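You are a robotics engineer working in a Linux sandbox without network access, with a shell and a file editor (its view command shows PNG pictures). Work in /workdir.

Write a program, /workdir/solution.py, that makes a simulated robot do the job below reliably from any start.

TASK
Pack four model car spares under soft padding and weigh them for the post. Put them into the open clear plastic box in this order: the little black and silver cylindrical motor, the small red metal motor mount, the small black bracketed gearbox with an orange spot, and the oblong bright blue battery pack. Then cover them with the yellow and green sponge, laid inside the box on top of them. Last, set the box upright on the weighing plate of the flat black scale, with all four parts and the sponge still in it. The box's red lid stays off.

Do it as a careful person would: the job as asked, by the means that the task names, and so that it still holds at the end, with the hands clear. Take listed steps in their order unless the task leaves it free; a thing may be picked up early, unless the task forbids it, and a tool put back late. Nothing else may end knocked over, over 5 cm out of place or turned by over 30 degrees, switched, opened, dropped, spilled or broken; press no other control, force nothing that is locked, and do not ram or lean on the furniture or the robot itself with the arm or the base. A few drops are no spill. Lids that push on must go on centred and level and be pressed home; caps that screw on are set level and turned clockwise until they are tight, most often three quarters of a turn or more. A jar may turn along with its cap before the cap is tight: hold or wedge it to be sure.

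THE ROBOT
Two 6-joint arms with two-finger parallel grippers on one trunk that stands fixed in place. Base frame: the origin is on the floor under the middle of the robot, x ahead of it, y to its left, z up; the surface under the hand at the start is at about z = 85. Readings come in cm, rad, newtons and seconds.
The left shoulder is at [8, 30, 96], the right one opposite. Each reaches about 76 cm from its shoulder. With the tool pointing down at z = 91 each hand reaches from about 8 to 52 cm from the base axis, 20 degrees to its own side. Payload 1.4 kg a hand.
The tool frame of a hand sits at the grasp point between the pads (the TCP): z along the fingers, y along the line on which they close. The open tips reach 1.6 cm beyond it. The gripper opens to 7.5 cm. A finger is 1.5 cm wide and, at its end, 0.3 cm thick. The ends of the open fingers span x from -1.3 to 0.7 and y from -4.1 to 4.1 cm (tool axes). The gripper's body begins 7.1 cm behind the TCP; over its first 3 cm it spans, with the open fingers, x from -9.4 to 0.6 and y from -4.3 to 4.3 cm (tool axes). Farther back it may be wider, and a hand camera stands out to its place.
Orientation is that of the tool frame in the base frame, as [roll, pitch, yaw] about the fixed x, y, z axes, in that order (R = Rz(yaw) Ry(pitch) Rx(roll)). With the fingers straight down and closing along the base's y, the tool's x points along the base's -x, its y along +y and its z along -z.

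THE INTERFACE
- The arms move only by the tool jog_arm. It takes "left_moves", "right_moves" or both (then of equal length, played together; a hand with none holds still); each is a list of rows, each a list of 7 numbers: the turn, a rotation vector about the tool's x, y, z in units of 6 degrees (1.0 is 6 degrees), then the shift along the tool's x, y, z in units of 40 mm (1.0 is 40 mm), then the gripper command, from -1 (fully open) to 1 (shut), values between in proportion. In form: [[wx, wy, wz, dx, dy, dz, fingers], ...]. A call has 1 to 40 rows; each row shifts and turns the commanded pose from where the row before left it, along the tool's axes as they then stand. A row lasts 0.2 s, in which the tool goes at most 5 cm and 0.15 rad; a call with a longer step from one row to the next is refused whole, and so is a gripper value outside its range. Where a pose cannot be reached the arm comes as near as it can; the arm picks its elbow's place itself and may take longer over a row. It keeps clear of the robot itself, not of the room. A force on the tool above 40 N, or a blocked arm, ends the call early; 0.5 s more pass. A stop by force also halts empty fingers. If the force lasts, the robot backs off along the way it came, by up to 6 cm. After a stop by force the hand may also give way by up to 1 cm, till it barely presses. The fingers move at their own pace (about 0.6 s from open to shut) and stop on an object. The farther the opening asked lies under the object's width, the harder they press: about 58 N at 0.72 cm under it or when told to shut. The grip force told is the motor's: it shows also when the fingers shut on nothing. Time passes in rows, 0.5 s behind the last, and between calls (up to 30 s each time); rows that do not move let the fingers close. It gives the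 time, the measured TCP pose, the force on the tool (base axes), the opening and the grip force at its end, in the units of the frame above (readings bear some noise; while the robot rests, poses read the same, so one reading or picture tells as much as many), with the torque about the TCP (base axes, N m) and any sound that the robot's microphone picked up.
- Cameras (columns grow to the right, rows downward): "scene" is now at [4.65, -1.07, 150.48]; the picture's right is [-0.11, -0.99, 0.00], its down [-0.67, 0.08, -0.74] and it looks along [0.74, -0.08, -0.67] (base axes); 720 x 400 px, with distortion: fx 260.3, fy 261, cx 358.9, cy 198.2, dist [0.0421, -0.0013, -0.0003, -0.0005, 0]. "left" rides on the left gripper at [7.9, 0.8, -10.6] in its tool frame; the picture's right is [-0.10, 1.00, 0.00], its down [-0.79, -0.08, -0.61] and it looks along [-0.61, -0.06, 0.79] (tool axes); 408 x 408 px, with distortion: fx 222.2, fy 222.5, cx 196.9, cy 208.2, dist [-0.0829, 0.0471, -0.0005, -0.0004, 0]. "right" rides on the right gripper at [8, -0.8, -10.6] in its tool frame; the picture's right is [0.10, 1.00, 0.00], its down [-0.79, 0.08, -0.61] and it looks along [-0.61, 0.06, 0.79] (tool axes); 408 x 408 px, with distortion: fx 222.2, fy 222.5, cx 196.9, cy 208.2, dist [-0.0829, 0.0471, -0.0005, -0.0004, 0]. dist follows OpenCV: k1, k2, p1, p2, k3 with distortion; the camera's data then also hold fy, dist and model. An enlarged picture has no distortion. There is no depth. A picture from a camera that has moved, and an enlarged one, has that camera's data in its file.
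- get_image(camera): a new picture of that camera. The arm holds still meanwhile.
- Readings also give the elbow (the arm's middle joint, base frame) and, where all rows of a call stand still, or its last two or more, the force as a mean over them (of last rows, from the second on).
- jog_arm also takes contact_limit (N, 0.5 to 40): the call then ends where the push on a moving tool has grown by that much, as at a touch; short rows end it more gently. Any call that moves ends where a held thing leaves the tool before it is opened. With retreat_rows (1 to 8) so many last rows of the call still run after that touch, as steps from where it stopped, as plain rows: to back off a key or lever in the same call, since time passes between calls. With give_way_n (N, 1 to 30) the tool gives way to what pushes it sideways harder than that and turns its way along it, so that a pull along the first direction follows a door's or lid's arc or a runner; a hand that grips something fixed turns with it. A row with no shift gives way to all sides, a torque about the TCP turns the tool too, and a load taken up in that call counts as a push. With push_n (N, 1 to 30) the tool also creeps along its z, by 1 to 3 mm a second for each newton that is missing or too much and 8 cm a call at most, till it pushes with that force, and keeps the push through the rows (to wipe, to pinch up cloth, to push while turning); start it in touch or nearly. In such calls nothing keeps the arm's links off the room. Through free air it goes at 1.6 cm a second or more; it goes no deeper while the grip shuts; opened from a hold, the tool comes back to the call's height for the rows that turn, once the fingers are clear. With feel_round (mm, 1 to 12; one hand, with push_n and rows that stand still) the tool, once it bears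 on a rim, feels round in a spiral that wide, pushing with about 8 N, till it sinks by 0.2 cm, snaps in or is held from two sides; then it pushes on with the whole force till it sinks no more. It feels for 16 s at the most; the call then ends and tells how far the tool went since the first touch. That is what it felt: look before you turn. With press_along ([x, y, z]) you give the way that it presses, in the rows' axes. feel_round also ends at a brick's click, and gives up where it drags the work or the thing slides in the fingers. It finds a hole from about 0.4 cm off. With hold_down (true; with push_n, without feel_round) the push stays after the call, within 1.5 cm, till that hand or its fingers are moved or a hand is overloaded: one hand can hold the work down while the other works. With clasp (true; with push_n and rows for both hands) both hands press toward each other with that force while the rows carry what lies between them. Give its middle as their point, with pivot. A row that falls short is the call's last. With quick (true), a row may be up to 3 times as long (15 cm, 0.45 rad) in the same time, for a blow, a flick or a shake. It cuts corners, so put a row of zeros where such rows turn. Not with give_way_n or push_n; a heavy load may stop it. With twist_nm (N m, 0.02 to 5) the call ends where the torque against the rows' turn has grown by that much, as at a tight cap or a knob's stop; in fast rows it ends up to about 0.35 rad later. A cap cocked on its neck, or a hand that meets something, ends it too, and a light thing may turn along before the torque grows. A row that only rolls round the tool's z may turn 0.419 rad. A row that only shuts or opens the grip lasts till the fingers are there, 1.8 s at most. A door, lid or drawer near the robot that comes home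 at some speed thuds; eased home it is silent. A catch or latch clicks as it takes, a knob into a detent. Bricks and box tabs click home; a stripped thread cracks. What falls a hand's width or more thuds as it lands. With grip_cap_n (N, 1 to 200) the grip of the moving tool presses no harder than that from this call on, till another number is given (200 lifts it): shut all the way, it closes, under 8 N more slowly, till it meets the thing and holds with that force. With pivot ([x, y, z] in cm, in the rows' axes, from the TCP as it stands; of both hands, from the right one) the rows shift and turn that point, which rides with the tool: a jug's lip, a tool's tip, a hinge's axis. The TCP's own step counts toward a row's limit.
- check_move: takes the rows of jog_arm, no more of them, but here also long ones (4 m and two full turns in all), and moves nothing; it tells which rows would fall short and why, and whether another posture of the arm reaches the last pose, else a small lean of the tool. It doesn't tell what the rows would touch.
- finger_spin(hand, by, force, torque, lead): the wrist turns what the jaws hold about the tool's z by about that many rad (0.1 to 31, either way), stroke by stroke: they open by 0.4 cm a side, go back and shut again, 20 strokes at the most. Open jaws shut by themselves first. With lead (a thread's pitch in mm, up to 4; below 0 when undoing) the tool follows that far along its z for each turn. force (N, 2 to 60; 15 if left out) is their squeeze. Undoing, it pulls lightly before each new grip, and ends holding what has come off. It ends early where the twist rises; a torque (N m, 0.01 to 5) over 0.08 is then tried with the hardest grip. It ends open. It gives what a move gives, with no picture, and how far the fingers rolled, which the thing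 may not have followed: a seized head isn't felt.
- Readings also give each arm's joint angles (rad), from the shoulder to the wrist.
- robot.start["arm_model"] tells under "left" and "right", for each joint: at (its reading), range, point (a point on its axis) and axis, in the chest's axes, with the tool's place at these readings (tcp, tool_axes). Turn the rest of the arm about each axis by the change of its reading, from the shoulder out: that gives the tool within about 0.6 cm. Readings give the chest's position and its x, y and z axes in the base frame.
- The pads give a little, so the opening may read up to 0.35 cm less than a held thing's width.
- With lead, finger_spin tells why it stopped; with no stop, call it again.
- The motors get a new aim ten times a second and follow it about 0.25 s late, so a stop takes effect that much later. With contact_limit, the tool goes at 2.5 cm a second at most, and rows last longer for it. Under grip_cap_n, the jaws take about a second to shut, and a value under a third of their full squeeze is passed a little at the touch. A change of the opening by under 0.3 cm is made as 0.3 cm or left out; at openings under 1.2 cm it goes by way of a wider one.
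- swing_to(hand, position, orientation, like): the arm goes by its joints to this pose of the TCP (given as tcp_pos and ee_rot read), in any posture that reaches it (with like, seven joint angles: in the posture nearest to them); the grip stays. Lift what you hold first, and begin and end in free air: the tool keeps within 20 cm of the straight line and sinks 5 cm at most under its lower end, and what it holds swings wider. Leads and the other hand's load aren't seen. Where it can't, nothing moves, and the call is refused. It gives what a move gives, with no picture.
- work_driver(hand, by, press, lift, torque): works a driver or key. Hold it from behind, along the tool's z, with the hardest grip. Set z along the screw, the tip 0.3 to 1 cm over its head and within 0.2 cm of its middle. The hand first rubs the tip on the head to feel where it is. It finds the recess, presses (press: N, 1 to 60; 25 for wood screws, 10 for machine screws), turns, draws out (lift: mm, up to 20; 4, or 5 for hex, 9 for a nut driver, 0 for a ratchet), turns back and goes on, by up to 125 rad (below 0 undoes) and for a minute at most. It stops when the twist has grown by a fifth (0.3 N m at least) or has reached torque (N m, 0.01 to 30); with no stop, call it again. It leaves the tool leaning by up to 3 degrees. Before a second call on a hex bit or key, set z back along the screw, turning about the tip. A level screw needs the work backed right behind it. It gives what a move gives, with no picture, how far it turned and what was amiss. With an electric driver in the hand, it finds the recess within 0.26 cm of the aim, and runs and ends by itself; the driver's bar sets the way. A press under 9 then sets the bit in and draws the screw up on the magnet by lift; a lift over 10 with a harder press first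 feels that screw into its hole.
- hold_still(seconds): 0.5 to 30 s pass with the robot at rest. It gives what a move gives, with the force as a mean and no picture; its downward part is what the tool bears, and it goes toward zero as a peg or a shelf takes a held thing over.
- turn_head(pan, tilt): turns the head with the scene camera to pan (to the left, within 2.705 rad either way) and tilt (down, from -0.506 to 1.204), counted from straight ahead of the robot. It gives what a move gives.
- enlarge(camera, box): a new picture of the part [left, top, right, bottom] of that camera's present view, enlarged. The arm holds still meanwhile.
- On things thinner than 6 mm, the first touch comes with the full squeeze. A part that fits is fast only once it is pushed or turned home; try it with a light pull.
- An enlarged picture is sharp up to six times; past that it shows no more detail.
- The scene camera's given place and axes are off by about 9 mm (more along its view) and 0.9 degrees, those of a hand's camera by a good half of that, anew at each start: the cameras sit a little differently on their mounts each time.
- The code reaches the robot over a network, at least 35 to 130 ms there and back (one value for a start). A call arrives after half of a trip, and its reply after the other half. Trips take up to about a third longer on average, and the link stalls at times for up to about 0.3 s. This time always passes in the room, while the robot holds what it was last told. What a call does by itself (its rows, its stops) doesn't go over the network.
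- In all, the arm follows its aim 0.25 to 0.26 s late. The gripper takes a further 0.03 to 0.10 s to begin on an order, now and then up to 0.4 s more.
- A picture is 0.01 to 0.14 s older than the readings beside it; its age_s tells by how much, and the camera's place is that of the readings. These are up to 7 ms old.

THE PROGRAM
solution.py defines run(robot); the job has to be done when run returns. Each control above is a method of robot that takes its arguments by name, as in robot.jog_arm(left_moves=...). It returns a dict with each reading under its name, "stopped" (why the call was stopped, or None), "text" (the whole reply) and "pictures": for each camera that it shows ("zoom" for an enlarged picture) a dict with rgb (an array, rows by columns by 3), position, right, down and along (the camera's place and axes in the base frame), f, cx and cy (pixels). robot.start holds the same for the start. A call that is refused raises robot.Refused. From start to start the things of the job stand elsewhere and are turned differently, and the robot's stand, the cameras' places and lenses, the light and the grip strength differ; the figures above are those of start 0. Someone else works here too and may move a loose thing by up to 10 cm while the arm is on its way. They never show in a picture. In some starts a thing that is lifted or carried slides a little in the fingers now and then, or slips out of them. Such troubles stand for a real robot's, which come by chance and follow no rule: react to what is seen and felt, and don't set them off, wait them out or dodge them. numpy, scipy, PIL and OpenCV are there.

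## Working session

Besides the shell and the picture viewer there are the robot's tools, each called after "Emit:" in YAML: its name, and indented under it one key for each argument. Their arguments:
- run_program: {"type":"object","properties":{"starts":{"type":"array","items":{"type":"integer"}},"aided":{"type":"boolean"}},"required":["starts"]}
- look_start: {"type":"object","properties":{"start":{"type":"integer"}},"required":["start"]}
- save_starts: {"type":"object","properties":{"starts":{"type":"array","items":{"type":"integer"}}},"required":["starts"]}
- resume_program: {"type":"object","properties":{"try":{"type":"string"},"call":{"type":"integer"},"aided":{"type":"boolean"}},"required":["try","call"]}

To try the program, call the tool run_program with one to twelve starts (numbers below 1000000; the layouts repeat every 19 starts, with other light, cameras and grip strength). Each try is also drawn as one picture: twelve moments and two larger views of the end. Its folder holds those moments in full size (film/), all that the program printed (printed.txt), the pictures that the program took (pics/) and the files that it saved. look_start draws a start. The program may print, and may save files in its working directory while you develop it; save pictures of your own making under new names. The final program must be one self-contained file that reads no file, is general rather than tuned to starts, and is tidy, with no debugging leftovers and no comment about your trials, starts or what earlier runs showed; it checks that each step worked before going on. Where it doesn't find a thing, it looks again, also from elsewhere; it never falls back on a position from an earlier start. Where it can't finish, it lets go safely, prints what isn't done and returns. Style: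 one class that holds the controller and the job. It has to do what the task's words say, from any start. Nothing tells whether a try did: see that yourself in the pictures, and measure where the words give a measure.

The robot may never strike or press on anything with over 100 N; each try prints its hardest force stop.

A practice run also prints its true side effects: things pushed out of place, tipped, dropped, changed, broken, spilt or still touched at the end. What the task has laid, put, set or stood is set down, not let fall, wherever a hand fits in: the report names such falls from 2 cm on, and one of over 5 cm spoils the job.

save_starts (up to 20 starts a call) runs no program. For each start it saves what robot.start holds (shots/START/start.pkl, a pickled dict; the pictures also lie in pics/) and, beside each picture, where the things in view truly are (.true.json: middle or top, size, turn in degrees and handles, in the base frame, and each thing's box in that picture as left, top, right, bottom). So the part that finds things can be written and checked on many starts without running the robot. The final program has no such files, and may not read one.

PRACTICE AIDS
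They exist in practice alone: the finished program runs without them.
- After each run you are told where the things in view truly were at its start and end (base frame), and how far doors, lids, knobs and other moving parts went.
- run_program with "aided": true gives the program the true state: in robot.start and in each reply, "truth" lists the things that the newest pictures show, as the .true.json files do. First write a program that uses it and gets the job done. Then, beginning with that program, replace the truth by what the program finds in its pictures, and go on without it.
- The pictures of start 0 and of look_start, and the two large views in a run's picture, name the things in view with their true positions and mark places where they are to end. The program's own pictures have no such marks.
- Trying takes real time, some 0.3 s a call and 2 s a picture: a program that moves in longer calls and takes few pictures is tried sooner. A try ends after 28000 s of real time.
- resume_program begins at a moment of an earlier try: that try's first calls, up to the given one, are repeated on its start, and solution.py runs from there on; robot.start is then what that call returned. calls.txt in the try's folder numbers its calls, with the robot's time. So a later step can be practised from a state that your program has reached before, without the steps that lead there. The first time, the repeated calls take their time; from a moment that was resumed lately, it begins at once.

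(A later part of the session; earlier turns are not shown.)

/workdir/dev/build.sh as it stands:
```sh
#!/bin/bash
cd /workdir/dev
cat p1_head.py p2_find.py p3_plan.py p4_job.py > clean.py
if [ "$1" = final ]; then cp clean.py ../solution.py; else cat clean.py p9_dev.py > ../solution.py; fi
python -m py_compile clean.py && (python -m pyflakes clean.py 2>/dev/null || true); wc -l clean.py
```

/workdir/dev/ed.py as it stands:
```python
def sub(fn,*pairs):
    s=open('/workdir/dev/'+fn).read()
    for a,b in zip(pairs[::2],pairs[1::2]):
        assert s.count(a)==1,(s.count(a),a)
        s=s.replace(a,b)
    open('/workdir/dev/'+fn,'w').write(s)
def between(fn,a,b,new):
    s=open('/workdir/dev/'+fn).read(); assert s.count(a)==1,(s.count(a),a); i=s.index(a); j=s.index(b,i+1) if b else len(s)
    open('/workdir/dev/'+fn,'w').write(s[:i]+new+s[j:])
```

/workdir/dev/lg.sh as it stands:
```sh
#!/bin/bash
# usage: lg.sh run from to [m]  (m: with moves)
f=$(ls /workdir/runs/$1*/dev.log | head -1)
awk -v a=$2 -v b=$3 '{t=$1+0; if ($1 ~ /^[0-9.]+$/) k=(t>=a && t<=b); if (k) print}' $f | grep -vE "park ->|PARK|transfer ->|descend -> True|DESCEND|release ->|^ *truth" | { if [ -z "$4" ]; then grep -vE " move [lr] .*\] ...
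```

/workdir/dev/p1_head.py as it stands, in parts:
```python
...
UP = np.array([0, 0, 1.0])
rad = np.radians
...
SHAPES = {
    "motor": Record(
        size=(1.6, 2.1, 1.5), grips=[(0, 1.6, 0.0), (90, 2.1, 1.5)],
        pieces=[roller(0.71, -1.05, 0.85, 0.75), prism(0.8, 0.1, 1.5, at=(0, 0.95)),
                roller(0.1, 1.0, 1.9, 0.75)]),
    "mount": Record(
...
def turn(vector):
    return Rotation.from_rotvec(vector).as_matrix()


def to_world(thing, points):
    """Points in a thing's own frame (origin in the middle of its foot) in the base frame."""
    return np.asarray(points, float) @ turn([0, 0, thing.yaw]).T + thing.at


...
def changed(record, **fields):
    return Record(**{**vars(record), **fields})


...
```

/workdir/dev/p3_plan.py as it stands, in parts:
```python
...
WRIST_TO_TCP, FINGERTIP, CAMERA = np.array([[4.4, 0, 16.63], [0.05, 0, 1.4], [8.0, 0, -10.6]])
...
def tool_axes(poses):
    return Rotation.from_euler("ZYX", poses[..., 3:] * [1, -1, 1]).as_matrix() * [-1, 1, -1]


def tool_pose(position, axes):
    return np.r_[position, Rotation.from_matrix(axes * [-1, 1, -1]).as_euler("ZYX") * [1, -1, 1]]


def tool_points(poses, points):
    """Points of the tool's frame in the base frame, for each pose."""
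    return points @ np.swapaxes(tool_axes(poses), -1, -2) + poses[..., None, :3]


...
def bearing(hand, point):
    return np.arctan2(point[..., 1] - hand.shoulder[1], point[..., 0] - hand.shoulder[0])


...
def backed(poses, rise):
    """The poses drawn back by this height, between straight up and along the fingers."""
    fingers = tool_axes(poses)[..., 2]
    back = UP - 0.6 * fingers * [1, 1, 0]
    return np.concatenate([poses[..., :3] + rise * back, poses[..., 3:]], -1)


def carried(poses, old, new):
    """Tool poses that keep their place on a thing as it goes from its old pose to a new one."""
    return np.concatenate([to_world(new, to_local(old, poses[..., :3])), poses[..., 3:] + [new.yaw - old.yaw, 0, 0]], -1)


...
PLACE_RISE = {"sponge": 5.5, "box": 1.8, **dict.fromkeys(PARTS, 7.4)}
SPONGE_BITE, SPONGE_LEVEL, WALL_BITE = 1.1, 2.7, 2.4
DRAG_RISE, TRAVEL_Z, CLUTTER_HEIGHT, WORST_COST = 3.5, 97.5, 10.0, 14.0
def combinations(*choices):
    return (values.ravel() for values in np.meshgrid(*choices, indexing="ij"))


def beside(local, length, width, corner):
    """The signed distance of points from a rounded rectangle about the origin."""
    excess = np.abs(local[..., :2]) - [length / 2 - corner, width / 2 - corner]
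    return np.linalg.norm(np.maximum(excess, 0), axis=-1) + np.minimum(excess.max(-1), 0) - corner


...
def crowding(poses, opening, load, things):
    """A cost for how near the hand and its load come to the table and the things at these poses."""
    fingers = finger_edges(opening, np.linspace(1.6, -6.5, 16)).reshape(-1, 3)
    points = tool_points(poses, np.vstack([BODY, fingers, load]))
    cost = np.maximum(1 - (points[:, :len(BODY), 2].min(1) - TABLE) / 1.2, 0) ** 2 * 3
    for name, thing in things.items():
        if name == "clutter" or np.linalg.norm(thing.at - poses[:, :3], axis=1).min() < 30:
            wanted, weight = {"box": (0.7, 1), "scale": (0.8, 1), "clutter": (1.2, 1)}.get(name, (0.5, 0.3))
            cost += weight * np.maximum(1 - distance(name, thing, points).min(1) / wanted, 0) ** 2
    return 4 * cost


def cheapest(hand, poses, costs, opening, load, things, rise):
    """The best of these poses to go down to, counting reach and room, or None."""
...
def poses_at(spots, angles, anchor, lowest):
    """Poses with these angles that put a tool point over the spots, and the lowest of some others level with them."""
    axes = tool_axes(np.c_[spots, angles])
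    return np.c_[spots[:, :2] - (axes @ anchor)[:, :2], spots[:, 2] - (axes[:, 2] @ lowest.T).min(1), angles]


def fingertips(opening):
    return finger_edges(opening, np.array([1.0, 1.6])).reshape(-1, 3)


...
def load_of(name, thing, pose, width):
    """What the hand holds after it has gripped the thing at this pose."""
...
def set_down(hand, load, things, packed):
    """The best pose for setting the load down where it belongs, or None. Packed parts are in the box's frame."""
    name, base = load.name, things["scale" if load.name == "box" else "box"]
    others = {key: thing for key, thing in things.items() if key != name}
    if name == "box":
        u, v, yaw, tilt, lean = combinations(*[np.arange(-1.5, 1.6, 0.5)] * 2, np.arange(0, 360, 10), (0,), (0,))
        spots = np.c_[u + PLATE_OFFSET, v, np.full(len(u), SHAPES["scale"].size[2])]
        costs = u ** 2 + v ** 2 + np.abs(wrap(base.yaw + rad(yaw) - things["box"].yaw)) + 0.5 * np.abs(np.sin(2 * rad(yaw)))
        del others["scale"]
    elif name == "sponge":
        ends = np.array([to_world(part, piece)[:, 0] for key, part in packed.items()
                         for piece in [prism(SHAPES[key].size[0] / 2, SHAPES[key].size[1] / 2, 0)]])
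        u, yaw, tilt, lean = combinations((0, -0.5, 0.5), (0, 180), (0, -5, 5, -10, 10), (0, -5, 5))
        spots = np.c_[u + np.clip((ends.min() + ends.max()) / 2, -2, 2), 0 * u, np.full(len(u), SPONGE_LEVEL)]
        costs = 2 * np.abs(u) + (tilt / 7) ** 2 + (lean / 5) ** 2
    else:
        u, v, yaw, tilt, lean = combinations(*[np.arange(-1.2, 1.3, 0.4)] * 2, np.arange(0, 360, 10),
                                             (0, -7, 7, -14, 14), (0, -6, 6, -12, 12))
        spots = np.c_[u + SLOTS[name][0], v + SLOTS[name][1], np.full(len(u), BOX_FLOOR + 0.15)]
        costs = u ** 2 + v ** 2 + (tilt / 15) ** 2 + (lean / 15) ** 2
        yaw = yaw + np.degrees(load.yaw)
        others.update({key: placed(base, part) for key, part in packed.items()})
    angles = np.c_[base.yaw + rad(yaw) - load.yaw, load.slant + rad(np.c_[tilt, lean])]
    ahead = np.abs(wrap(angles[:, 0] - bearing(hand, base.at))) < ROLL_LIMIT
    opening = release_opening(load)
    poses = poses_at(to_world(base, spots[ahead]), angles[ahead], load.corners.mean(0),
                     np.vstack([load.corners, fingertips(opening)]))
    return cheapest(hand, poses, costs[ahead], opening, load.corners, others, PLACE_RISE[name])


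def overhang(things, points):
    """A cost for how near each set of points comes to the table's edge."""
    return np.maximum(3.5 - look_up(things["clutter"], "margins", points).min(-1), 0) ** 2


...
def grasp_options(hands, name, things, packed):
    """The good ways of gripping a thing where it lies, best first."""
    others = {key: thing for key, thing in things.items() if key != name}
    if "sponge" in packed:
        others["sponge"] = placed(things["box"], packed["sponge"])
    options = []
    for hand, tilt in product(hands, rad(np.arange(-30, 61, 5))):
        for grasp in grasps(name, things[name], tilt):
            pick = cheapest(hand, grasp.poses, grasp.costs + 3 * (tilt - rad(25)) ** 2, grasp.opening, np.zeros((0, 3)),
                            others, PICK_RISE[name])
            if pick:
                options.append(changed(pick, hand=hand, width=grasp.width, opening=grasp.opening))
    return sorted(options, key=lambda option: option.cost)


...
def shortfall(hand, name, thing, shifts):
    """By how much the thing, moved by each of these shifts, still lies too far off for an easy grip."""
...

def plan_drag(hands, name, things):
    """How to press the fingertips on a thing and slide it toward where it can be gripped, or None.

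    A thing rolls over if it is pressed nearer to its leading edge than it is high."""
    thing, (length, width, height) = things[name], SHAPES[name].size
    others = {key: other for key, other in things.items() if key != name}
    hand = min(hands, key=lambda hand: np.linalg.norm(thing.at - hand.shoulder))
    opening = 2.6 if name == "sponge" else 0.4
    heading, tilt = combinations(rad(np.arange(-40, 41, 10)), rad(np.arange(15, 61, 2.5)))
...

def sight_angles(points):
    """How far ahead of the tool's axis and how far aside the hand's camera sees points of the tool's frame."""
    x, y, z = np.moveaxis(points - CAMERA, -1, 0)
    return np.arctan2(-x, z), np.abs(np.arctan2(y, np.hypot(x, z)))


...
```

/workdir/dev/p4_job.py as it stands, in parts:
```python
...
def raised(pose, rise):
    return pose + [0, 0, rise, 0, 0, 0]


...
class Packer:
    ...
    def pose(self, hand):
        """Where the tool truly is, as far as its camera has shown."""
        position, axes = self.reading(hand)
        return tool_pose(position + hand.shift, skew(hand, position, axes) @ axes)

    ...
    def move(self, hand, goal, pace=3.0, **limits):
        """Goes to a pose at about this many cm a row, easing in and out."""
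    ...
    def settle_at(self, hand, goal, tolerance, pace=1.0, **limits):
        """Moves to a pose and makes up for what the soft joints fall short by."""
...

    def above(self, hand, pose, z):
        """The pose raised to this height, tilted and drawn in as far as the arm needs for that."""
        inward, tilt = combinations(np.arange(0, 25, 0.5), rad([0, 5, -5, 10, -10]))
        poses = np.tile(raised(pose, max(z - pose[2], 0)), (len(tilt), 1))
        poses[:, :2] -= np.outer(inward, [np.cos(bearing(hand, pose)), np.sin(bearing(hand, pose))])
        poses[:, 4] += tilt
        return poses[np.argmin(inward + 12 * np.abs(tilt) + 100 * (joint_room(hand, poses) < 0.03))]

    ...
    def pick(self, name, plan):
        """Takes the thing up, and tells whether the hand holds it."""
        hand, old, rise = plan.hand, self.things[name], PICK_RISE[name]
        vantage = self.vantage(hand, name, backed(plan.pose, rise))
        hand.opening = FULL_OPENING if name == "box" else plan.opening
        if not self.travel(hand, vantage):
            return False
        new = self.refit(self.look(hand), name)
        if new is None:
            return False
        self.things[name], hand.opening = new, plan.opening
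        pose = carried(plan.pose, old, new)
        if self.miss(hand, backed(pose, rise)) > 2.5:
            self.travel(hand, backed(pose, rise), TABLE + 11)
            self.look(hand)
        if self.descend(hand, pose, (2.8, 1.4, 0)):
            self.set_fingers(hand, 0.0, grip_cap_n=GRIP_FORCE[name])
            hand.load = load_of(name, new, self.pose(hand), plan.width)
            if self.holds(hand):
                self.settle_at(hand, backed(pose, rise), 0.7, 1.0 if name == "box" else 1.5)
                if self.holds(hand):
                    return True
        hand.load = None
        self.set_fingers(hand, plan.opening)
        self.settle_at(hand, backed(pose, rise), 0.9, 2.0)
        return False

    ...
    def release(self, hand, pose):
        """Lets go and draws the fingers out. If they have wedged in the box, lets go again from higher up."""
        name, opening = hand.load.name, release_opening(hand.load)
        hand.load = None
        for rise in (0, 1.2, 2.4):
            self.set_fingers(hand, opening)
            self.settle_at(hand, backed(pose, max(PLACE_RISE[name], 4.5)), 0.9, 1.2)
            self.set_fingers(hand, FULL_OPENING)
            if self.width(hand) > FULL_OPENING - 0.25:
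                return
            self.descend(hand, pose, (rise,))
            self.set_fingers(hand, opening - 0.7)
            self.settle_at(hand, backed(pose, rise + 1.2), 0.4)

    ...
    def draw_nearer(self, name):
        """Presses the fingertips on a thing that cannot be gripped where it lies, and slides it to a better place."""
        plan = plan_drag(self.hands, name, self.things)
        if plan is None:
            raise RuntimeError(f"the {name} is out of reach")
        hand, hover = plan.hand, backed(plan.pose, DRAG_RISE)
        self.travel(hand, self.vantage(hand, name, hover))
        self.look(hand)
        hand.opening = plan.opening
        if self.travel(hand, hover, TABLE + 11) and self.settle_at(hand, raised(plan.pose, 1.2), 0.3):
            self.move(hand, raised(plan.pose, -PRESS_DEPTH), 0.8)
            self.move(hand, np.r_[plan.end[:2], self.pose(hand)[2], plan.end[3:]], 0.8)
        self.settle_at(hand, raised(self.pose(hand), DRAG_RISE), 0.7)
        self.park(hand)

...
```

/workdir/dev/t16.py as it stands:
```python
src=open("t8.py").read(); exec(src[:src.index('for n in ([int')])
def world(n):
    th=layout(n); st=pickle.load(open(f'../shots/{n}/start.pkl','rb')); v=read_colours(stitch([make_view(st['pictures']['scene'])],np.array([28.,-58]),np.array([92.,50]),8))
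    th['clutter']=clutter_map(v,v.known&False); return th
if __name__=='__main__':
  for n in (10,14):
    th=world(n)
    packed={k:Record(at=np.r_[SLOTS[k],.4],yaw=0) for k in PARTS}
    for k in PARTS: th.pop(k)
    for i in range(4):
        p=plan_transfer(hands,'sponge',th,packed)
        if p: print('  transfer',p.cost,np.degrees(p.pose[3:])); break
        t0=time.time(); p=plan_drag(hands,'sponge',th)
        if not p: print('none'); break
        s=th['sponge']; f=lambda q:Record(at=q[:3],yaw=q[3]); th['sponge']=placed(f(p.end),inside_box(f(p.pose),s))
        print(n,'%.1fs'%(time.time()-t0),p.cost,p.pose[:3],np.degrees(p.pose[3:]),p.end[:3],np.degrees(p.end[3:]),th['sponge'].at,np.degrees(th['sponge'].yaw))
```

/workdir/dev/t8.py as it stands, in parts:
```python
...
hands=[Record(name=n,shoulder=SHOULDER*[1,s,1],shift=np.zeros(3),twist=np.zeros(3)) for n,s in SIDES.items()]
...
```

```bash
cd /workdir/dev; grep -E "TRANSFER|descend -> False|MOVED" ../runs/011_start33/dev.log;  ./lg.sh 011_start33 262 420 m | grep -E "move|plan_drag|find_sp|bias|fit_box 1.00" | cut -c1-150
```

```text
  45.4 TRANSFER motor
  94.8 TRANSFER mount
 148.8 TRANSFER gearbox
 202.2 TRANSFER battery
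 240.0 descend -> False
 255.0 TRANSFER sponge
 264.2 move r [72.51 -25.24 96.00 | 5 58 0] err [ 0.11 0.23 -0.01] [ 0.2 0.4 -0.2] w3.53 F [-3. 1. 0.] 
 265.1 move r [72.51 -25.24 92.68 | 5 58 0] err [0.23 0.07 0.85] [ 0. 0.8 -0.1] w2.74 F [5. 1. 2.] 
 266.6 move r [74.27 -25.10 90.38 | 5 58 0] err [-0.56 0. -0.62] [ 0.1 -1.1 -0.1] w2.74 F [-14. -0. 0.] 
 267.4 move r [74.27 -25.10 90.38 | 5 58 0] err [ 0.11 -0.03 -0.06] [-0. 0.3 -0. ] w2.74 F [8. 1. 2.] 
 269.3 move r [74.27 -25.10 87.18 | 5 58 0] err [0.51 0.02 1.66] [ 0.4 1.7 -0.1] w2.45 F [-1. 0. 3.] 
 270.3 move r [74.27 -23.60 88.84 | 5 58 0] err [ 0.31 -0.94 0. ] [ 0.2 0.7 -1.1] w2.45 F [-6. -2. 1.] 
 271.7 move r [74.59 -24.53 92.34 | 5 58 -1] err [-0.38 0.53 -1.73] [ 0.1 -2.5 0.2] w2.45 F [-2. -0. 1.] 
 272.7 move r [74.59 -24.53 92.34 | 5 58 -1] err [-0.27 0.28 -1.67] [-0.5 -2.1 0.7] w2.45 F [ 0. -0. -1.] 
 273.6 move r [74.59 -24.53 92.34 | 5 58 -1] err [-0.08 0.14 -0.03] [-0.4 0.2 0.5] w2.45 F [12. 1. -1.] 
 275.2 move r [74.51 -24.39 97.50 | 4 63 -1] err [ 0.12 -0.04 0.03] [0. 0.2 0. ] w7.49 F [ 2. 0. -1.] 
 281.4 move r [22.00 -55.00 101.00 | -57 10 0] err [ 0.18 -0.39 0.27] [-0.2 0.7 1. ] w7.49 F [ 4. -4. 2.] 
 281.4 fit_box 1.00 -> (51.45,-6.45 y-47 s0.64)
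 281.4 find_sponge -> (77.10,-24.17 y68 s0.93)
 281.4 plan_drag sponge -> <cost 9.9 [74.84 -23.80 89.18 | 5 58 0] right>
 287.1 move r [56.20 -25.88 98.50 | 5 30 0] err [-0.75 0.13 0.05] [ 0.1 -0.3 0.1] w7.49 F [-11. -1. -4.] 
 287.9 move r [56.20 -25.88 98.50 | 5 30 0] err [0.21 0.06 0.08] [-0.1 0.3 0. ] w7.49 F [-6. -1. -3.] 
 287.9 bias [0.25 0.47 0.79] [-3.13 0.6 -2.59]
 291.1 move r [72.58 -23.99 96.00 | 5 58 0] err [ 0.2 -0.15 -0.09] [-0. 0.1 -0.2] w2.70 F [-14. -1. -2.] 
 292.0 move r [73.07 -23.95 92.68 | 5 58 0] err [0.02 0.01 0.88] [ 0.3 0.7 -0.2] w2.70 F [-5. -0. 2.] 
 293.4 move r [74.84 -23.80 90.38 | 5 58 0] err [0.04 0.05 0.27] [ 0.1 0.4 -0.2] w2.70 F [6. 0. 2.] 
 295.5 move r [74.84 -23.80 87.18 | 5 58 0] err [0.67 0.11 1.8 ] [-0.2 2.6 0.2] w2.41 F [-6. -1. 3.] 
 298.7 move r [73.51 -24.73 88.98 | -10 58 0] err [0.96 0.71 0.03] [-1. 2.2 2.3] w2.70 F [15. 3. 2.] 
 300.1 move r [74.48 -24.02 92.51 | -11 60 2] err [-1.42 -0.36 -2.62] [ 2.6 -6. -3.3] w2.70 F [-6. -1. -0.] 
 301.4 move r [74.48 -24.02 92.51 | -11 60 2] err [-0.13 -0.2 -1.32] [ 0.7 -1.2 -1.2] w2.70 F [-2. 0. -2.] 
 302.7 move r [74.48 -24.02 92.51 | -11 60 2] err [-0.03 -0.1 -0.16] [-0.1 -0. -0.2] w2.70 F [14. 2. 0.] 
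 303.7 move r [74.45 -24.12 97.50 | -11 65 2] err [-0.04 -0.01 0.01] [-1.5 0.3 1.5] w7.49 F [ 1. -0. -2.] 
 309.9 move r [22.00 -55.00 101.00 | -57 10 0] err [ 0.5 -0.18 0.38] [-0. 0.5 0.6] w7.49 F [ 2. -2. 1.] 
 310.7 move r [22.00 -55.00 101.00 | -57 10 0] err [-0.1 0.17 0.02] [-0. -0.1 0.3] w7.49 F [ 4. -4. 2.] 
 310.7 fit_box 1.00 -> (51.45,-6.45 y-47 s0.64)
 310.7 find_sponge -> (77.80,-24.55 y64 s0.92)
 310.7 plan_drag sponge -> <cost 12.2 [74.40 -26.55 89.18 | 4 58 0] right>
 316.2 move r [56.89 -26.13 98.50 | 4 30 0] err [-0.58 -0.15 0.16] [ 0.1 -0.2 -0.2] w7.49 F [-13. -2. -6.] 
 317.0 move r [56.89 -26.13 98.50 | 4 30 0] err [ 0.19 -0.03 0.01] [ 0.1 0.1 -0.1] w7.49 F [-9. 0. -3.] 
 317.0 bias [0.35 0.42 0.64] [-3.13 0.59 -2.34]
 319.3 move r [72.64 -26.69 96.00 | 4 58 0] err [-0.08 0.3 0.04] [ 0.3 -0. -0.6] w3.89 F [-13. 0. -2.] 
 320.2 move r [72.64 -26.69 92.68 | 4 58 0] err [ 0.25 -0.14 0.94] [ 0.1 0.9 -0. ] w2.56 F [4. 1. 4.] 
 321.6 move r [74.40 -26.55 90.38 | 4 58 0] err [-0.33 -0.14 -0.74] [ 0.1 -0.9 0.1] w2.56 F [-15. -0. -1.] 
 322.4 move r [74.40 -26.55 90.38 | 4 58 0] err [ 0.2 0.06 -0. ] [ 0.1 0.4 -0.2] w2.56 F [5. 0. 1.] 
 324.0 move r [74.40 -26.55 87.18 | 4 58 0] err [0.56 0.03 1.85] [ 0.3 2.2 -0.2] w2.56 F [-1. -1. 4.] 
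 325.0 move r [74.40 -25.05 89.03 | 4 58 0] err [ 0.35 -0.97 -0.03] [-0.2 1.2 -0.9] w2.56 F [-3. -3. 2.] 
 326.4 move r [74.75 -26.02 92.50 | 4 59 -1] err [-0.78 0.56 -2.38] [ 0.2 -3.7 0.5] w2.56 F [-3. 0. -1.] 
 327.6 move r [74.75 -26.02 92.50 | 4 59 -1] err [-0.02 0.35 -0.92] [-0.2 -0.8 0.7] w2.56 F [10. 1. -0.] 
 328.4 move r [74.75 -26.02 92.50 | 4 59 -1] err [-0.04 0.2 -0.35] [-0.2 -0.7 0.4] w2.56 F [11. 0. -0.] 
 329.4 move r [74.21 -25.85 97.50 | 4 63 -1] err [-0.17 0.06 -0.67] [-0.2 -0.6 -0. ] w7.49 F [ 6. 0. -1.] 
 335.4 move r [22.00 -55.00 101.00 | -57 10 0] err [ 0.13 -0.33 -0.07] [-0.4 0.7 1.7] w7.49 F [ 1. -0. -0.] 
 335.4 fit_box 1.00 -> (51.45,-6.45 y-47 s0.64)
 335.4 find_sponge -> (77.77,-24.50 y58 s0.92)
 335.4 plan_drag sponge -> <cost 12.1 [74.89 -25.11 89.18 | 4 58 0] right>
 341.1 move r [56.86 -26.10 98.50 | 4 30 0] err [-0.61 0.19 0.28] [ 0.3 -0.1 -0.2] w7.49 F [-9. -1. -4.] 
 341.8 move r [56.86 -26.10 98.50 | 4 30 0] err [ 0.14 0.19 -0.05] [ 0.2 0.2 -0.2] w7.49 F [-7. -2. -4.] 
 341.8 bias [0.24 0.51 0.67] [-3.16 0.5 -2.29]
 344.1 move r [72.62 -25.28 96.00 | 4 58 0] err [0.01 0.01 0.2 ] [-0.4 -0.1 0.1] w4.10 F [-12. -1. -2.] 
 345.1 move r [73.12 -25.24 92.68 | 4 58 0] err [0.16 0.04 0.49] [-0. 0.5 0.3] w2.59 F [-7. -0. -1.] 
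 346.7 move r [74.89 -25.11 90.38 | 4 58 0] err [ 0.31 -0.03 0.48] [-0. 0.6 0.2] w2.59 F [-1. -0. 3.] 
 347.5 move r [74.89 -25.11 90.38 | 4 58 0] err [ 0.02 -0.04 -0.93] [ 0.3 -0.5 -0.4] w2.59 F [-4. -0. 0.] 
 348.2 move r [74.89 -25.11 90.38 | 4 58 0] err [-0.04 0. -0.96] [ 0. -0.3 -0.2] w2.59 F [-5. 1. -1.] 
 349.4 move r [74.89 -25.11 87.18 | 4 58 0] err [ 0.29 -0.06 2. ] [-0. 1.4 -0.1] w2.59 F [-5. -1. 2.] 
 350.4 move r [74.89 -26.61 89.19 | 4 58 0] err [ 0.2 0.96 -0.2 ] [-0.2 1.1 1.3] w2.59 F [-3. 2. 0.] 
 351.8 move r [75.08 -25.65 92.49 | 4 59 1] err [-0.82 -0.68 -2.41] [-0.4 -4.2 -0.3] w2.59 F [ 8. 0. -0.] 
 352.9 move r [75.08 -25.65 92.49 | 4 59 1] err [ 0.27 -0.43 0.76] [ 0. 0.7 -0.5] w2.59 F [ 1. -0. 0.] 
 353.7 move r [75.08 -25.65 92.49 | 4 59 1] err [ 0.17 -0.22 0.34] [ 0.2 1.4 -0.5] w2.59 F [-11. -2. -1.] 
 354.8 move r [75.25 -25.87 97.50 | 4 65 1] err [-0.35 0.07 -2.2 ] [ 0.1 -3. 0.3] w7.49 F [-8. 0. -4.] 
 361.0 move r [22.00 -55.00 101.00 | -57 10 0] err [ 0.41 0. -0.17] [-0.3 1.4 2.1] w7.49 F [ 3. -4. 2.] 
 361.0 fit_box 1.00 -> (51.45,-6.45 y-47 s0.64)
 361.0 find_sponge -> (77.81,-24.94 y58 s0.92)
 361.0 plan_drag sponge -> <cost 12.4 [74.74 -27.01 89.18 | 4 58 0] right>
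 366.5 move r [56.90 -26.42 98.50 | 4 30 0] err [-0.61 0.13 0.34] [-0.2 0.1 0.4] w7.49 F [ 2. -1. 1.] 
 367.2 move r [56.90 -26.42 98.50 | 4 30 0] err [0.06 0.05 0.05] [-0.2 0.1 0.1] w7.49 F [-5. -0. -1.] 
 367.2 bias [0.29 0.48 0.56] [-3.46 0.54 -2.28]
 369.5 move r [72.47 -27.16 96.00 | 4 58 0] err [0.19 0.35 0.11] [ 0.4 -0. -0.3] w4.28 F [9. 0. 2.] 
 370.5 move r [72.97 -27.14 92.68 | 4 58 0] err [-0.04 -0.13 0.37] [ 0. 0.2 -0.1] w2.59 F [5. 1. 2.] 
 371.8 move r [74.74 -27.01 90.38 | 4 58 0] err [-0.2 -0.09 -0.05] [ 0.2 -0.1 -0.1] w2.59 F [-9. 0. 1.] 
 373.2 move r [74.74 -27.01 87.18 | 4 58 0] err [ 0.73 -0.02 1.71] [ 0.4 2.7 -0.4] w2.59 F [5. 1. 3.] 
 374.6 move r [74.74 -25.51 88.89 | 4 58 0] err [ 0.45 -0.96 -0.14] [-0.3 0.8 -1.1] w2.59 F [-10. -2. 1.] 
 376.0 move r [75.19 -26.48 92.25 | 4 58 -1] err [-1.34 0.59 -3.56] [ 0.2 -5.8 0.6] w2.59 F [ 1. 0. -0.] 
 377.4 move r [75.19 -26.48 92.25 | 4 58 -1] err [0.29 0.49 1.89] [-0.3 2. 0.8] w2.59 F [0. 0. 0.] 
 378.4 move r [75.19 -26.48 92.25 | 4 58 -1] err [0.19 0.05 0.14] [-0.1 0.9 0.2] w2.59 F [7. 1. 0.] 
 379.9 move r [74.88 -26.45 97.50 | 4 64 -1] err [-0.18 -0.04 -0.46] [ 0.3 -0.7 -0.4] w7.49 F [-14. -1. -4.] 
 385.9 move r [22.00 -55.00 101.00 | -57 10 0] err [ 0.36 -0.13 0.02] [ 0. -0.3 -0.3] w7.49 F [ 1. -0. 1.] 
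 385.9 fit_box 1.00 -> (51.45,-6.45 y-47 s0.64)
 385.9 find_sponge -> (77.96,-24.79 y56 s0.93)
 385.9 plan_drag sponge -> <cost 13.9 [74.78 -26.76 89.18 | 4 58 0] right>
 391.7 move r [57.04 -26.30 98.50 | 4 30 0] err [-0.31 -0.11 0.59] [-0.4 0.3 0.3] w7.49 F [-4. -1. -2.] 
 392.4 move r [57.04 -26.30 98.50 | 4 30 0] err [-0.03 -0.02 0.08] [-0.2 0. 0.1] w7.49 F [-2. -1. 1.] 
 392.4 bias [0.33 0.44 0.56] [-3.37 0.48 -2.3 ]
 394.8 move r [72.52 -26.91 96.00 | 4 58 0] err [-0.28 0.39 -0.28] [ 0.8 -0.5 -0.5] w3.89 F [ 2. -0. 1.] 
 395.8 move r [73.02 -26.89 92.68 | 4 58 0] err [0.33 0.15 0.28] [ 0.5 0.3 -0.6] w2.70 F [-6. 0. 2.] 
 396.9 move r [74.78 -26.76 90.38 | 4 58 0] err [0.08 0.03 0.36] [ 0.3 0.4 -0.1] w2.70 F [-6. 0. 0.] 
 397.9 move r [74.78 -26.76 90.38 | 4 58 0] err [ 0.04 -0.03 -0.28] [-0.4 0. 0.4] w2.70 F [-14. -1. 1.] 
 399.9 move r [74.78 -26.76 87.18 | 4 58 0] err [ 0.6 -0.05 1.69] [-0. 2.3 0.1] w2.59 F [-5. 1. 2.] 
 402.8 move r [73.28 -17.76 88.87 | 4 58 0] err [ 0.81 -1.81 -0.22] [-0.4 1. -2.5] w2.63 F [-2. -2. 2.] 
 404.2 move r [74.09 -19.57 92.15 | 4 59 -2] err [-0.92 1.05 -2. ] [ 0.6 -3.6 1.2] w2.59 F [-0. -0. 0.] 
 405.4 move r [74.09 -19.57 92.15 | 4 59 -2] err [-0.4 0.72 -1.01] [-0.5 -1.3 1.6] w2.59 F [-6. -1. -2.] 
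 406.4 move r [74.09 -19.57 92.15 | 4 59 -2] err [0.14 0.17 0.81] [-0.6 0.7 0.8] w2.59 F [-0. 0. -1.] 
 407.4 move r [73.74 -19.48 97.50 | 3 64 -2] err [-0.23 -0.18 -1.02] [ 0.6 -1. -0.7] w7.45 F [-3. -1. -3.] 
 413.7 move r [22.00 -55.00 101.00 | -57 10 0] err [ 0.24 -0.05 -0.3 ] [-0.3 1. 1.1] w7.45 F [ 3. -3. 2.] 
 413.7 fit_box 1.00 -> (51.45,-6.45 y-47 s0.64)
 413.7 find_sponge -> (78.86,-19.78 y51 s0.92)
 413.7 plan_drag sponge -> None
```

View /workdir/runs/011_start33/film.png

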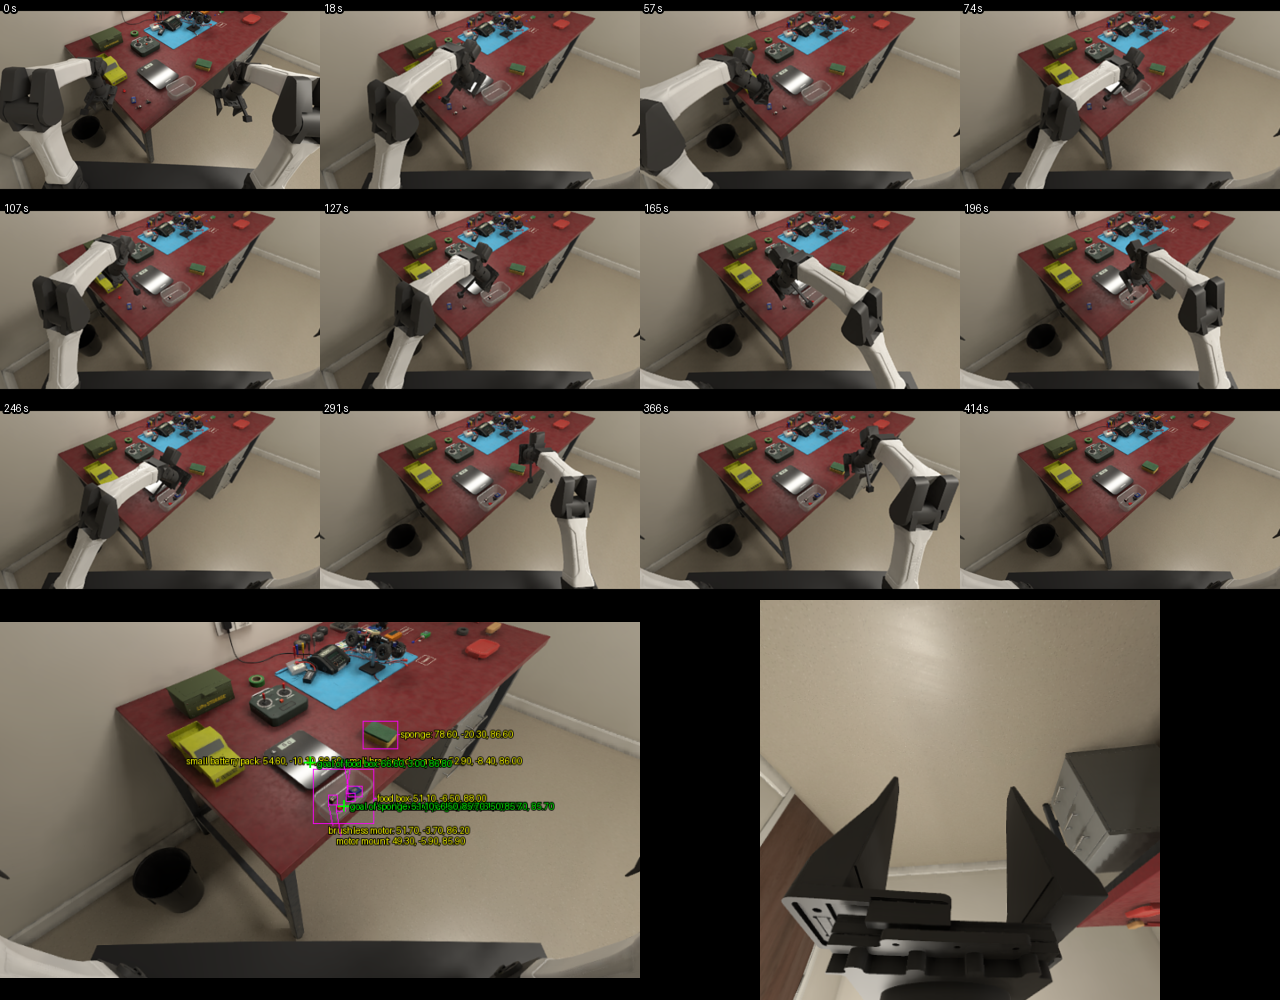

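```bash
cd /workdir/dev; ./lg.sh 011_start33 45 255 m | grep -E "aim_at_box ->|fit_box 1.00|put ->|find_packed|bias" | cut -c1-150; ./lg.sh 011_start33 226 248 m | grep -E "move|fingers|regis|fit_box" | cut -c1-150; ./lg.sh 011_start33 120 141 m | grep -E "move|fingers|regis|fit_box" | cut -c1-150; grep -E "bias" ../runs/011_start33/dev.log | sed -E 's/bias.*(box\([^)]*\)).*/\1/' | head -12
```

```text
 45.4 fit_box 1.00 -> (55.02,-8.88 y-52 s0.68)
 58.4 bias [ 0.39 -0.35 -0.08] [-2.44 2.44 0.58]
 73.8 bias [ 0.39 -0.35 -0.08] [-2.44 2.44 0.58]
 73.8 aim_at_box -> [54.05 -5.67 87.34 | -52 35 12]
 87.0 put -> (-2.04,1.32,0.8 y90 s0.00)
 94.8 fit_box 1.00 -> (54.02,-8.38 y-52 s0.68)
 94.8 find_packed motor -> (-1.92,1.50,0.4 y101 s0.57)
 108.0 bias [-0.15 -0.48 0.2 ] [-1.76 2.09 0.95]
 127.7 bias [ 0.58 -0.12 -0.08] [-1.85 2.41 0.5 ]
 127.7 aim_at_box -> [51.47 -6.17 87.24 | -52 35 -6]
 141.3 put -> (-2.64,-0.84,0.5 y-90 s0.00)
 148.8 fit_box 1.00 -> (52.73,-7.45 y-47 s0.66)
 148.8 find_packed mount -> (-1.57,-0.75,0.4 y-88 s0.77)
 165.7 bias [0.03 0.33 0.23] [-2.77 0.65 -2.53]
 182.0 bias [0.18 0.59 0.35] [-2.88 0.97 -2.76]
 182.0 aim_at_box -> [53.29 -7.98 87.56 | 33 23 -6]
 195.8 put -> (0.84,0.43,0.6 y170 s0.00)
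 202.2 fit_box 1.00 -> (52.73,-7.45 y-47 s0.66)
 202.2 find_packed gearbox -> (1.36,0.35,0.4 y69 s0.77)
 212.0 bias [ 0.06 -0.46 0.25] [-1.74 2.62 1.01]
 228.4 bias [ 0.16 -0.21 0.13] [-1.83 2.68 1.06]
 231.9 aim_at_box -> [54.89 -9.71 87.44 | -47 44 0]
 246.5 put -> (4.92,0.19,1.6 y0 s0.00)
 255.0 fit_box 1.00 -> (51.45,-6.45 y-47 s0.64)
 255.0 find_packed battery -> (5.69,0.46,0.4 y174 s0.78)
 227.6 move l [51.54 2.33 98.50 | -29 30 0] err [0.03 0.29 1.19] [0.9 1.4 0.4] w2.20 F [-10. 6. -5.] 
 228.4 move l [51.54 2.33 98.50 | -29 30 0] err [ 0.13 -0. 0.24] [-0.4 0. 0.1] w2.20 F [-11. 6. -5.] 
 228.4 register -> <n37 rot [ 0.02 -0.12 -0.01] shift [ 0.09 0.25 -0.12]>
 228.4 fit_box 1.50 -> (52.80,-7.52 y-47 s0.58)
 230.8 move l [52.77 -7.48 98.12 | -47 44 0] err [-0.3 0.06 -0.16] [ 0.4 -0.4 -0.5] w2.20 F [-8. 6. -4.] 
 231.9 move l [52.77 -7.48 94.84 | -47 44 0] err [ 0.16 -0.28 -0.62] [-0.4 -0.3 0.1] w2.20 F [10. -8. 2.] 
 234.1 move l [54.03 -8.81 90.44 | -47 44 0] err [-0.03 0.02 0.71] [-0.5 0.5 0.2] w2.20 F [-7. 6. -0.] 
 235.0 move l [54.03 -8.81 90.44 | -47 44 0] err [ 0.02 -0.04 0.19] [-0. 0.2 -0.1] w2.20 F [-2. 2. 0.] 
 236.3 move l [54.49 -9.29 88.84 | -47 44 0] err [-0.09 0.14 -0.14] [ 0.1 -0.3 -0.3] w2.20 F [-7. 5. -1.] 
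 237.5 move l [54.89 -9.71 87.44 | -47 44 0] err [ 0.4 -0.3 1.22] [-0.1 1.6 0.5] w2.20 F [-8. 6. 2.] 
 238.8 move l [54.89 -9.71 87.44 | -47 44 0] err [ 0.75 -0.55 1.21] [-0.4 3.1 0.9] w2.20 F [ 9. -7. 5.] 
 240.0 move l [54.89 -9.71 87.44 | -47 44 0] err [ 0.74 -0.51 1.13] [-0.7 2.6 0.9] w2.20 F [ 1. -0. 4.] 
 241.5 fingers 2.8 {} -> w2.74 grip 0.1 pose [55.09 -9.91 87.62 | -47 44 0] F [-3. 1. 4.] 
 243.5 move l [52.77 -7.48 94.84 | -47 44 0] err [-0.97 0.51 -4.1 ] [ 0.9 -6.4 -1.3] w2.81 F [ 1. -0. -4.] 
 244.9 move l [52.77 -7.48 94.84 | -47 44 0] err [-0.09 0.05 0.25] [-0. -0.3 -0.4] w2.81 F [ 4. -3. 0.] 
 246.5 fingers 7.5 {} -> w7.45 grip 0.0 pose [52.70 -7.45 95.13 | -47 44 -0] F [ 1. -2. -1.] 
 247.4 move l [52.70 -7.45 97.50 | -47 44 -0] err [0.13 0. 0.86] [-0.2 1.6 0.4] w7.45 F [ 6. -3. 2.] 
 126.9 move l [50.07 -3.85 94.64 | -52 35 -6] err [0.38 0.14 1.03] [-0. 1.3 1.9] w1.33 F [ 1. -0. 0.] 
 127.7 move l [50.07 -3.85 94.64 | -52 35 -6] err [-0.15 0.07 -0.01] [-0.1 -0.5 0.1] w1.33 F [-7. 5. -2.] 
 127.7 register -> <n21 rot [0.07 0. 0.53] shift [ 0.72 0.36 -0.27]>
 127.7 fit_box 1.50 -> (54.23,-8.45 y-52 s0.42)
 130.4 move l [50.99 -5.26 90.24 | -52 35 -6] err [-0.02 -0.19 0.41] [-0.7 0.2 -0.1] w1.33 F [-2. 2. 1.] 
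 131.8 move l [51.25 -5.74 88.64 | -52 35 -6] err [-0.03 0. -0.02] [-0.3 0.3 -0. ] w1.33 F [ 7. -2. 2.] 
 133.0 move l [51.47 -6.17 87.24 | -52 35 -6] err [ 0.3 -0.11 0.38] [-0. 0.9 0.2] w1.33 F [-9. 7. -0.] 
 133.7 move l [51.47 -6.17 87.24 | -52 35 -6] err [ 0.3 -0.13 0.31] [-0. 0.8 0.2] w1.33 F [0. 0. 1.] 
 134.5 move l [51.47 -6.17 87.24 | -52 35 -6] err [ 0.08 -0. -0.13] [ 0.1 0.1 -0. ] w1.33 F [ 6. -3. 3.] 
 136.3 fingers 1.9 {} -> w1.94 grip 0.3 pose [51.54 -6.20 87.11 | -52 35 -6] F [2. 0. 2.] 
 138.3 move l [50.28 -3.93 94.64 | -52 35 -6] err [-0.72 -0.24 -2.44] [ 0.8 -3.6 -1.2] w1.94 F [-1. -0. -3.] 
 139.5 move l [50.28 -3.93 94.64 | -52 35 -6] err [-0.03 0. 0.06] [-0.2 -0.3 0. ] w1.94 F [-1. -0. -2.] 
  58.4     box(54.70,-9.10,88.00 y-53)
  73.8     box(54.70,-9.10,88.00 y-53)
 108.0     box(53.70,-8.60,88.00 y-53)
 127.7     box(53.70,-8.60,88.00 y-53)
 165.7     box(52.40,-7.60,88.00 y-47)
 182.0     box(52.40,-7.60,88.00 y-47)
 212.0     box(52.40,-7.60,88.00 y-47)
 228.4     box(52.40,-7.60,88.00 y-47)
 261.7     box(51.10,-6.50,88.00 y-47)
 287.9     box(51.10,-6.50,88.00 y-47)
 317.0     box(51.10,-6.50,88.00 y-47)
 341.8     box(51.10,-6.50,88.00 y-47)
```

```bash
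cd /workdir/dev; cat > /tmp/e.py <<'E'
import sys; sys.path.insert(0,'/workdir/dev')
from ed import *
between('p3_plan.py','def plan_drag(','def sight_angles','''def press_angles(toward, rolls):
    """Angles of a hand that points down and away from its shoulder, with their costs."""
    swing, pitch, roll = combinations(rad(np.arange(-40, 41, 10)), rad(np.arange(15, 66, 2.5)), rad(rolls))
    axes = tool_axes(np.c_[np.zeros((len(roll), 3)), toward + swing, pitch, 0 * roll]) @ turn(np.outer(roll, UP))
    return np.array([tool_pose(UP, each)[3:] for each in axes]), swing ** 2 + pitch + np.abs(roll) / 3


def plan_drag(hands, name, things):
    """How to press the fingertips on a thing and slide it toward where it can be gripped, or None.

    Two fingertips side by side can turn the thing too; the shut and rolled hand reaches farther.
    A thing rolls over if it is pressed nearer to its leading edge than it is high."""
    thing, (length, width, height) = things[name], SHAPES[name].size
    others = {key: other for key, other in things.items() if key != name}
    hand = min(hands, key=lambda hand: np.linalg.norm(thing.at - hand.shoulder))
    shifts = np.c_[tuple(combinations(*[np.arange(-13.5, 14, 1.5)] * 2, *[[0]] * 4))]
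    shifts = shifts[np.linalg.norm(shifts, axis=1) > 2]
    lengths = np.linalg.norm(shifts, axis=1)
    pulls, plans = height * shifts[:, :3] / lengths[:, None], []
    for opening, rolls, spins in [(0.3, [-90, -60, 0, 60, 90], [0])] + [(2.8, [0], np.arange(-60, 61, 15))] * (name == "sponge"):
        angles, awkward = press_angles(bearing(hand, thing.at), rolls)
        goals = [changed(thing, yaw=thing.yaw + spin) for spin in rad(spins)]
        usual = np.concatenate([lengths / 8 + abs(goal.yaw - thing.yaw) + shortfall(hand, name, goal, shifts) / 2
                                for goal in goals])
        for u, v in product(np.linspace(-0.3, 0.3, 5), np.linspace(-0.25, 0.25, 5)):
            spot = np.array([u * length, v * width, height - 0.3])
            poses = poses_at(np.tile(to_world(thing, spot), (len(angles), 1)), angles, FINGERTIP, fingertips(opening))
            start = cheapest(hand, poses, awkward + (3 * u) ** 2, opening, NO_LOAD, others, DRAG_RISE)
            if start:
                load = load_of(name, thing, start.pose, width).corners
                ends = np.vstack([carried(start.pose, thing, goal) + shifts for goal in goals])
                leads = np.array([beside(spot + pulls @ turn(goal.yaw * UP), length, width, 0.3) for goal in goals])
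                rolling = np.maximum(np.maximum(leads, leads[len(goals) // 2]).ravel() + height / 4, 0) ** 2
                end = cheapest(hand, ends, usual + 8 * rolling + overhang(things, tool_points(ends, load)),
                               opening, load, others, DRAG_RISE)
                if end:
                    plans.append(changed(start, cost=start.cost + end.cost, hand=hand, opening=opening, end=end.pose))
    return min(plans, key=lambda plan: plan.cost, default=None)


''')
sub('p3_plan.py','grasp.opening, np.zeros((0, 3)),','grasp.opening, NO_LOAD,','SPONGE_BITE, SPONGE_LEVEL,','NO_LOAD = np.zeros((0, 3))\nSPONGE_BITE, SPONGE_LEVEL,',
'np.arange(-1.2, 1.3, 0.4)','np.arange(-1.6, 1.7, 0.4)','.get(name, (0.5, 0.3))','.get(name, (0.5, 0.45))',
'''def carried(poses''','''def shrugged(hand, pose, rise):
    """The pose after the shoulder alone has raised the tool by this much."""
    arm = pose[:3] - hand.shoulder
    spin = turn(np.cross(arm, UP) * rise / (arm[:2] ** 2).sum())
    return tool_pose(hand.shoulder + spin @ arm, spin @ tool_axes(pose))


def carried(poses''')
sub('p4_job.py','''    def above(self''','''    def withdraw(self, hand, goal, pace):
        """Goes up to a pose. The shoulder starts alone: it lags, and the wrist would dip the fingers meanwhile."""
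        start = self.pose(hand)
        for _ in range(3):
            self.move(hand, shrugged(hand, self.pose(hand), 2.0), 1.0)
            if self.pose(hand)[2] > start[2] + 0.3:
                break
        self.settle_at(hand, goal, 0.8, pace)

    def above(self''',
'self.settle_at(hand, backed(pose, rise), 0.7, 1.0 if name == "box" else 1.5)','self.withdraw(hand, backed(pose, rise), 1.0 if name == "box" else 1.5)',
'self.settle_at(hand, backed(pose, rise), 0.9, 2.0)','self.withdraw(hand, backed(pose, rise), 2.0)',
'self.settle_at(hand, backed(pose, max(PLACE_RISE[name], 4.5)), 0.9, 1.2)','self.withdraw(hand, backed(pose, max(PLACE_RISE[name], 4.5)), 1.2)',
'self.settle_at(hand, raised(self.pose(hand), DRAG_RISE), 0.7)','self.withdraw(hand, backed(self.pose(hand), DRAG_RISE), 1.5)')
sub('t16.py',"if __name__=='__main__':","if __name__=='__main__':\n  hands[1].twist=rad([-3.2,0.5,-2.3]); hands[1].shift=np.array([.25,.47,.7])")
E
python /tmp/e.py; ./build.sh; python t16.py
```

```text
1382 clean.py
10 2.0s 5.524193426381405 [ 74.  -19.5  89.2] [ 9.9 57.5  0. ] [ 63.6 -14.8  89.2] [69.9 57.5  0. ] [ 62.7 -13.5  85. ] 171.0
  transfer 6.738460387110157 [351.  35.   6.]
14 1.5s 6.2722802391446315 [ 76.9 -25.4  89.1] [-80.9  26.3  59. ] [ 64.9 -17.9  89.1] [-80.9  26.3  59. ] [ 64.7 -17.4  85. ] 68.99999999999999
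14 2.3s 1.7382993087349747 [ 63.9 -17.6  89.5] [12.1 37.5 -0. ] [ 62.4 -18.7  89.5] [-17.9  37.5  -0. ] [ 63.2 -18.9  85. ] 38.99999999999998
  transfer 8.204500336889298 [399.  50.   6.]
```

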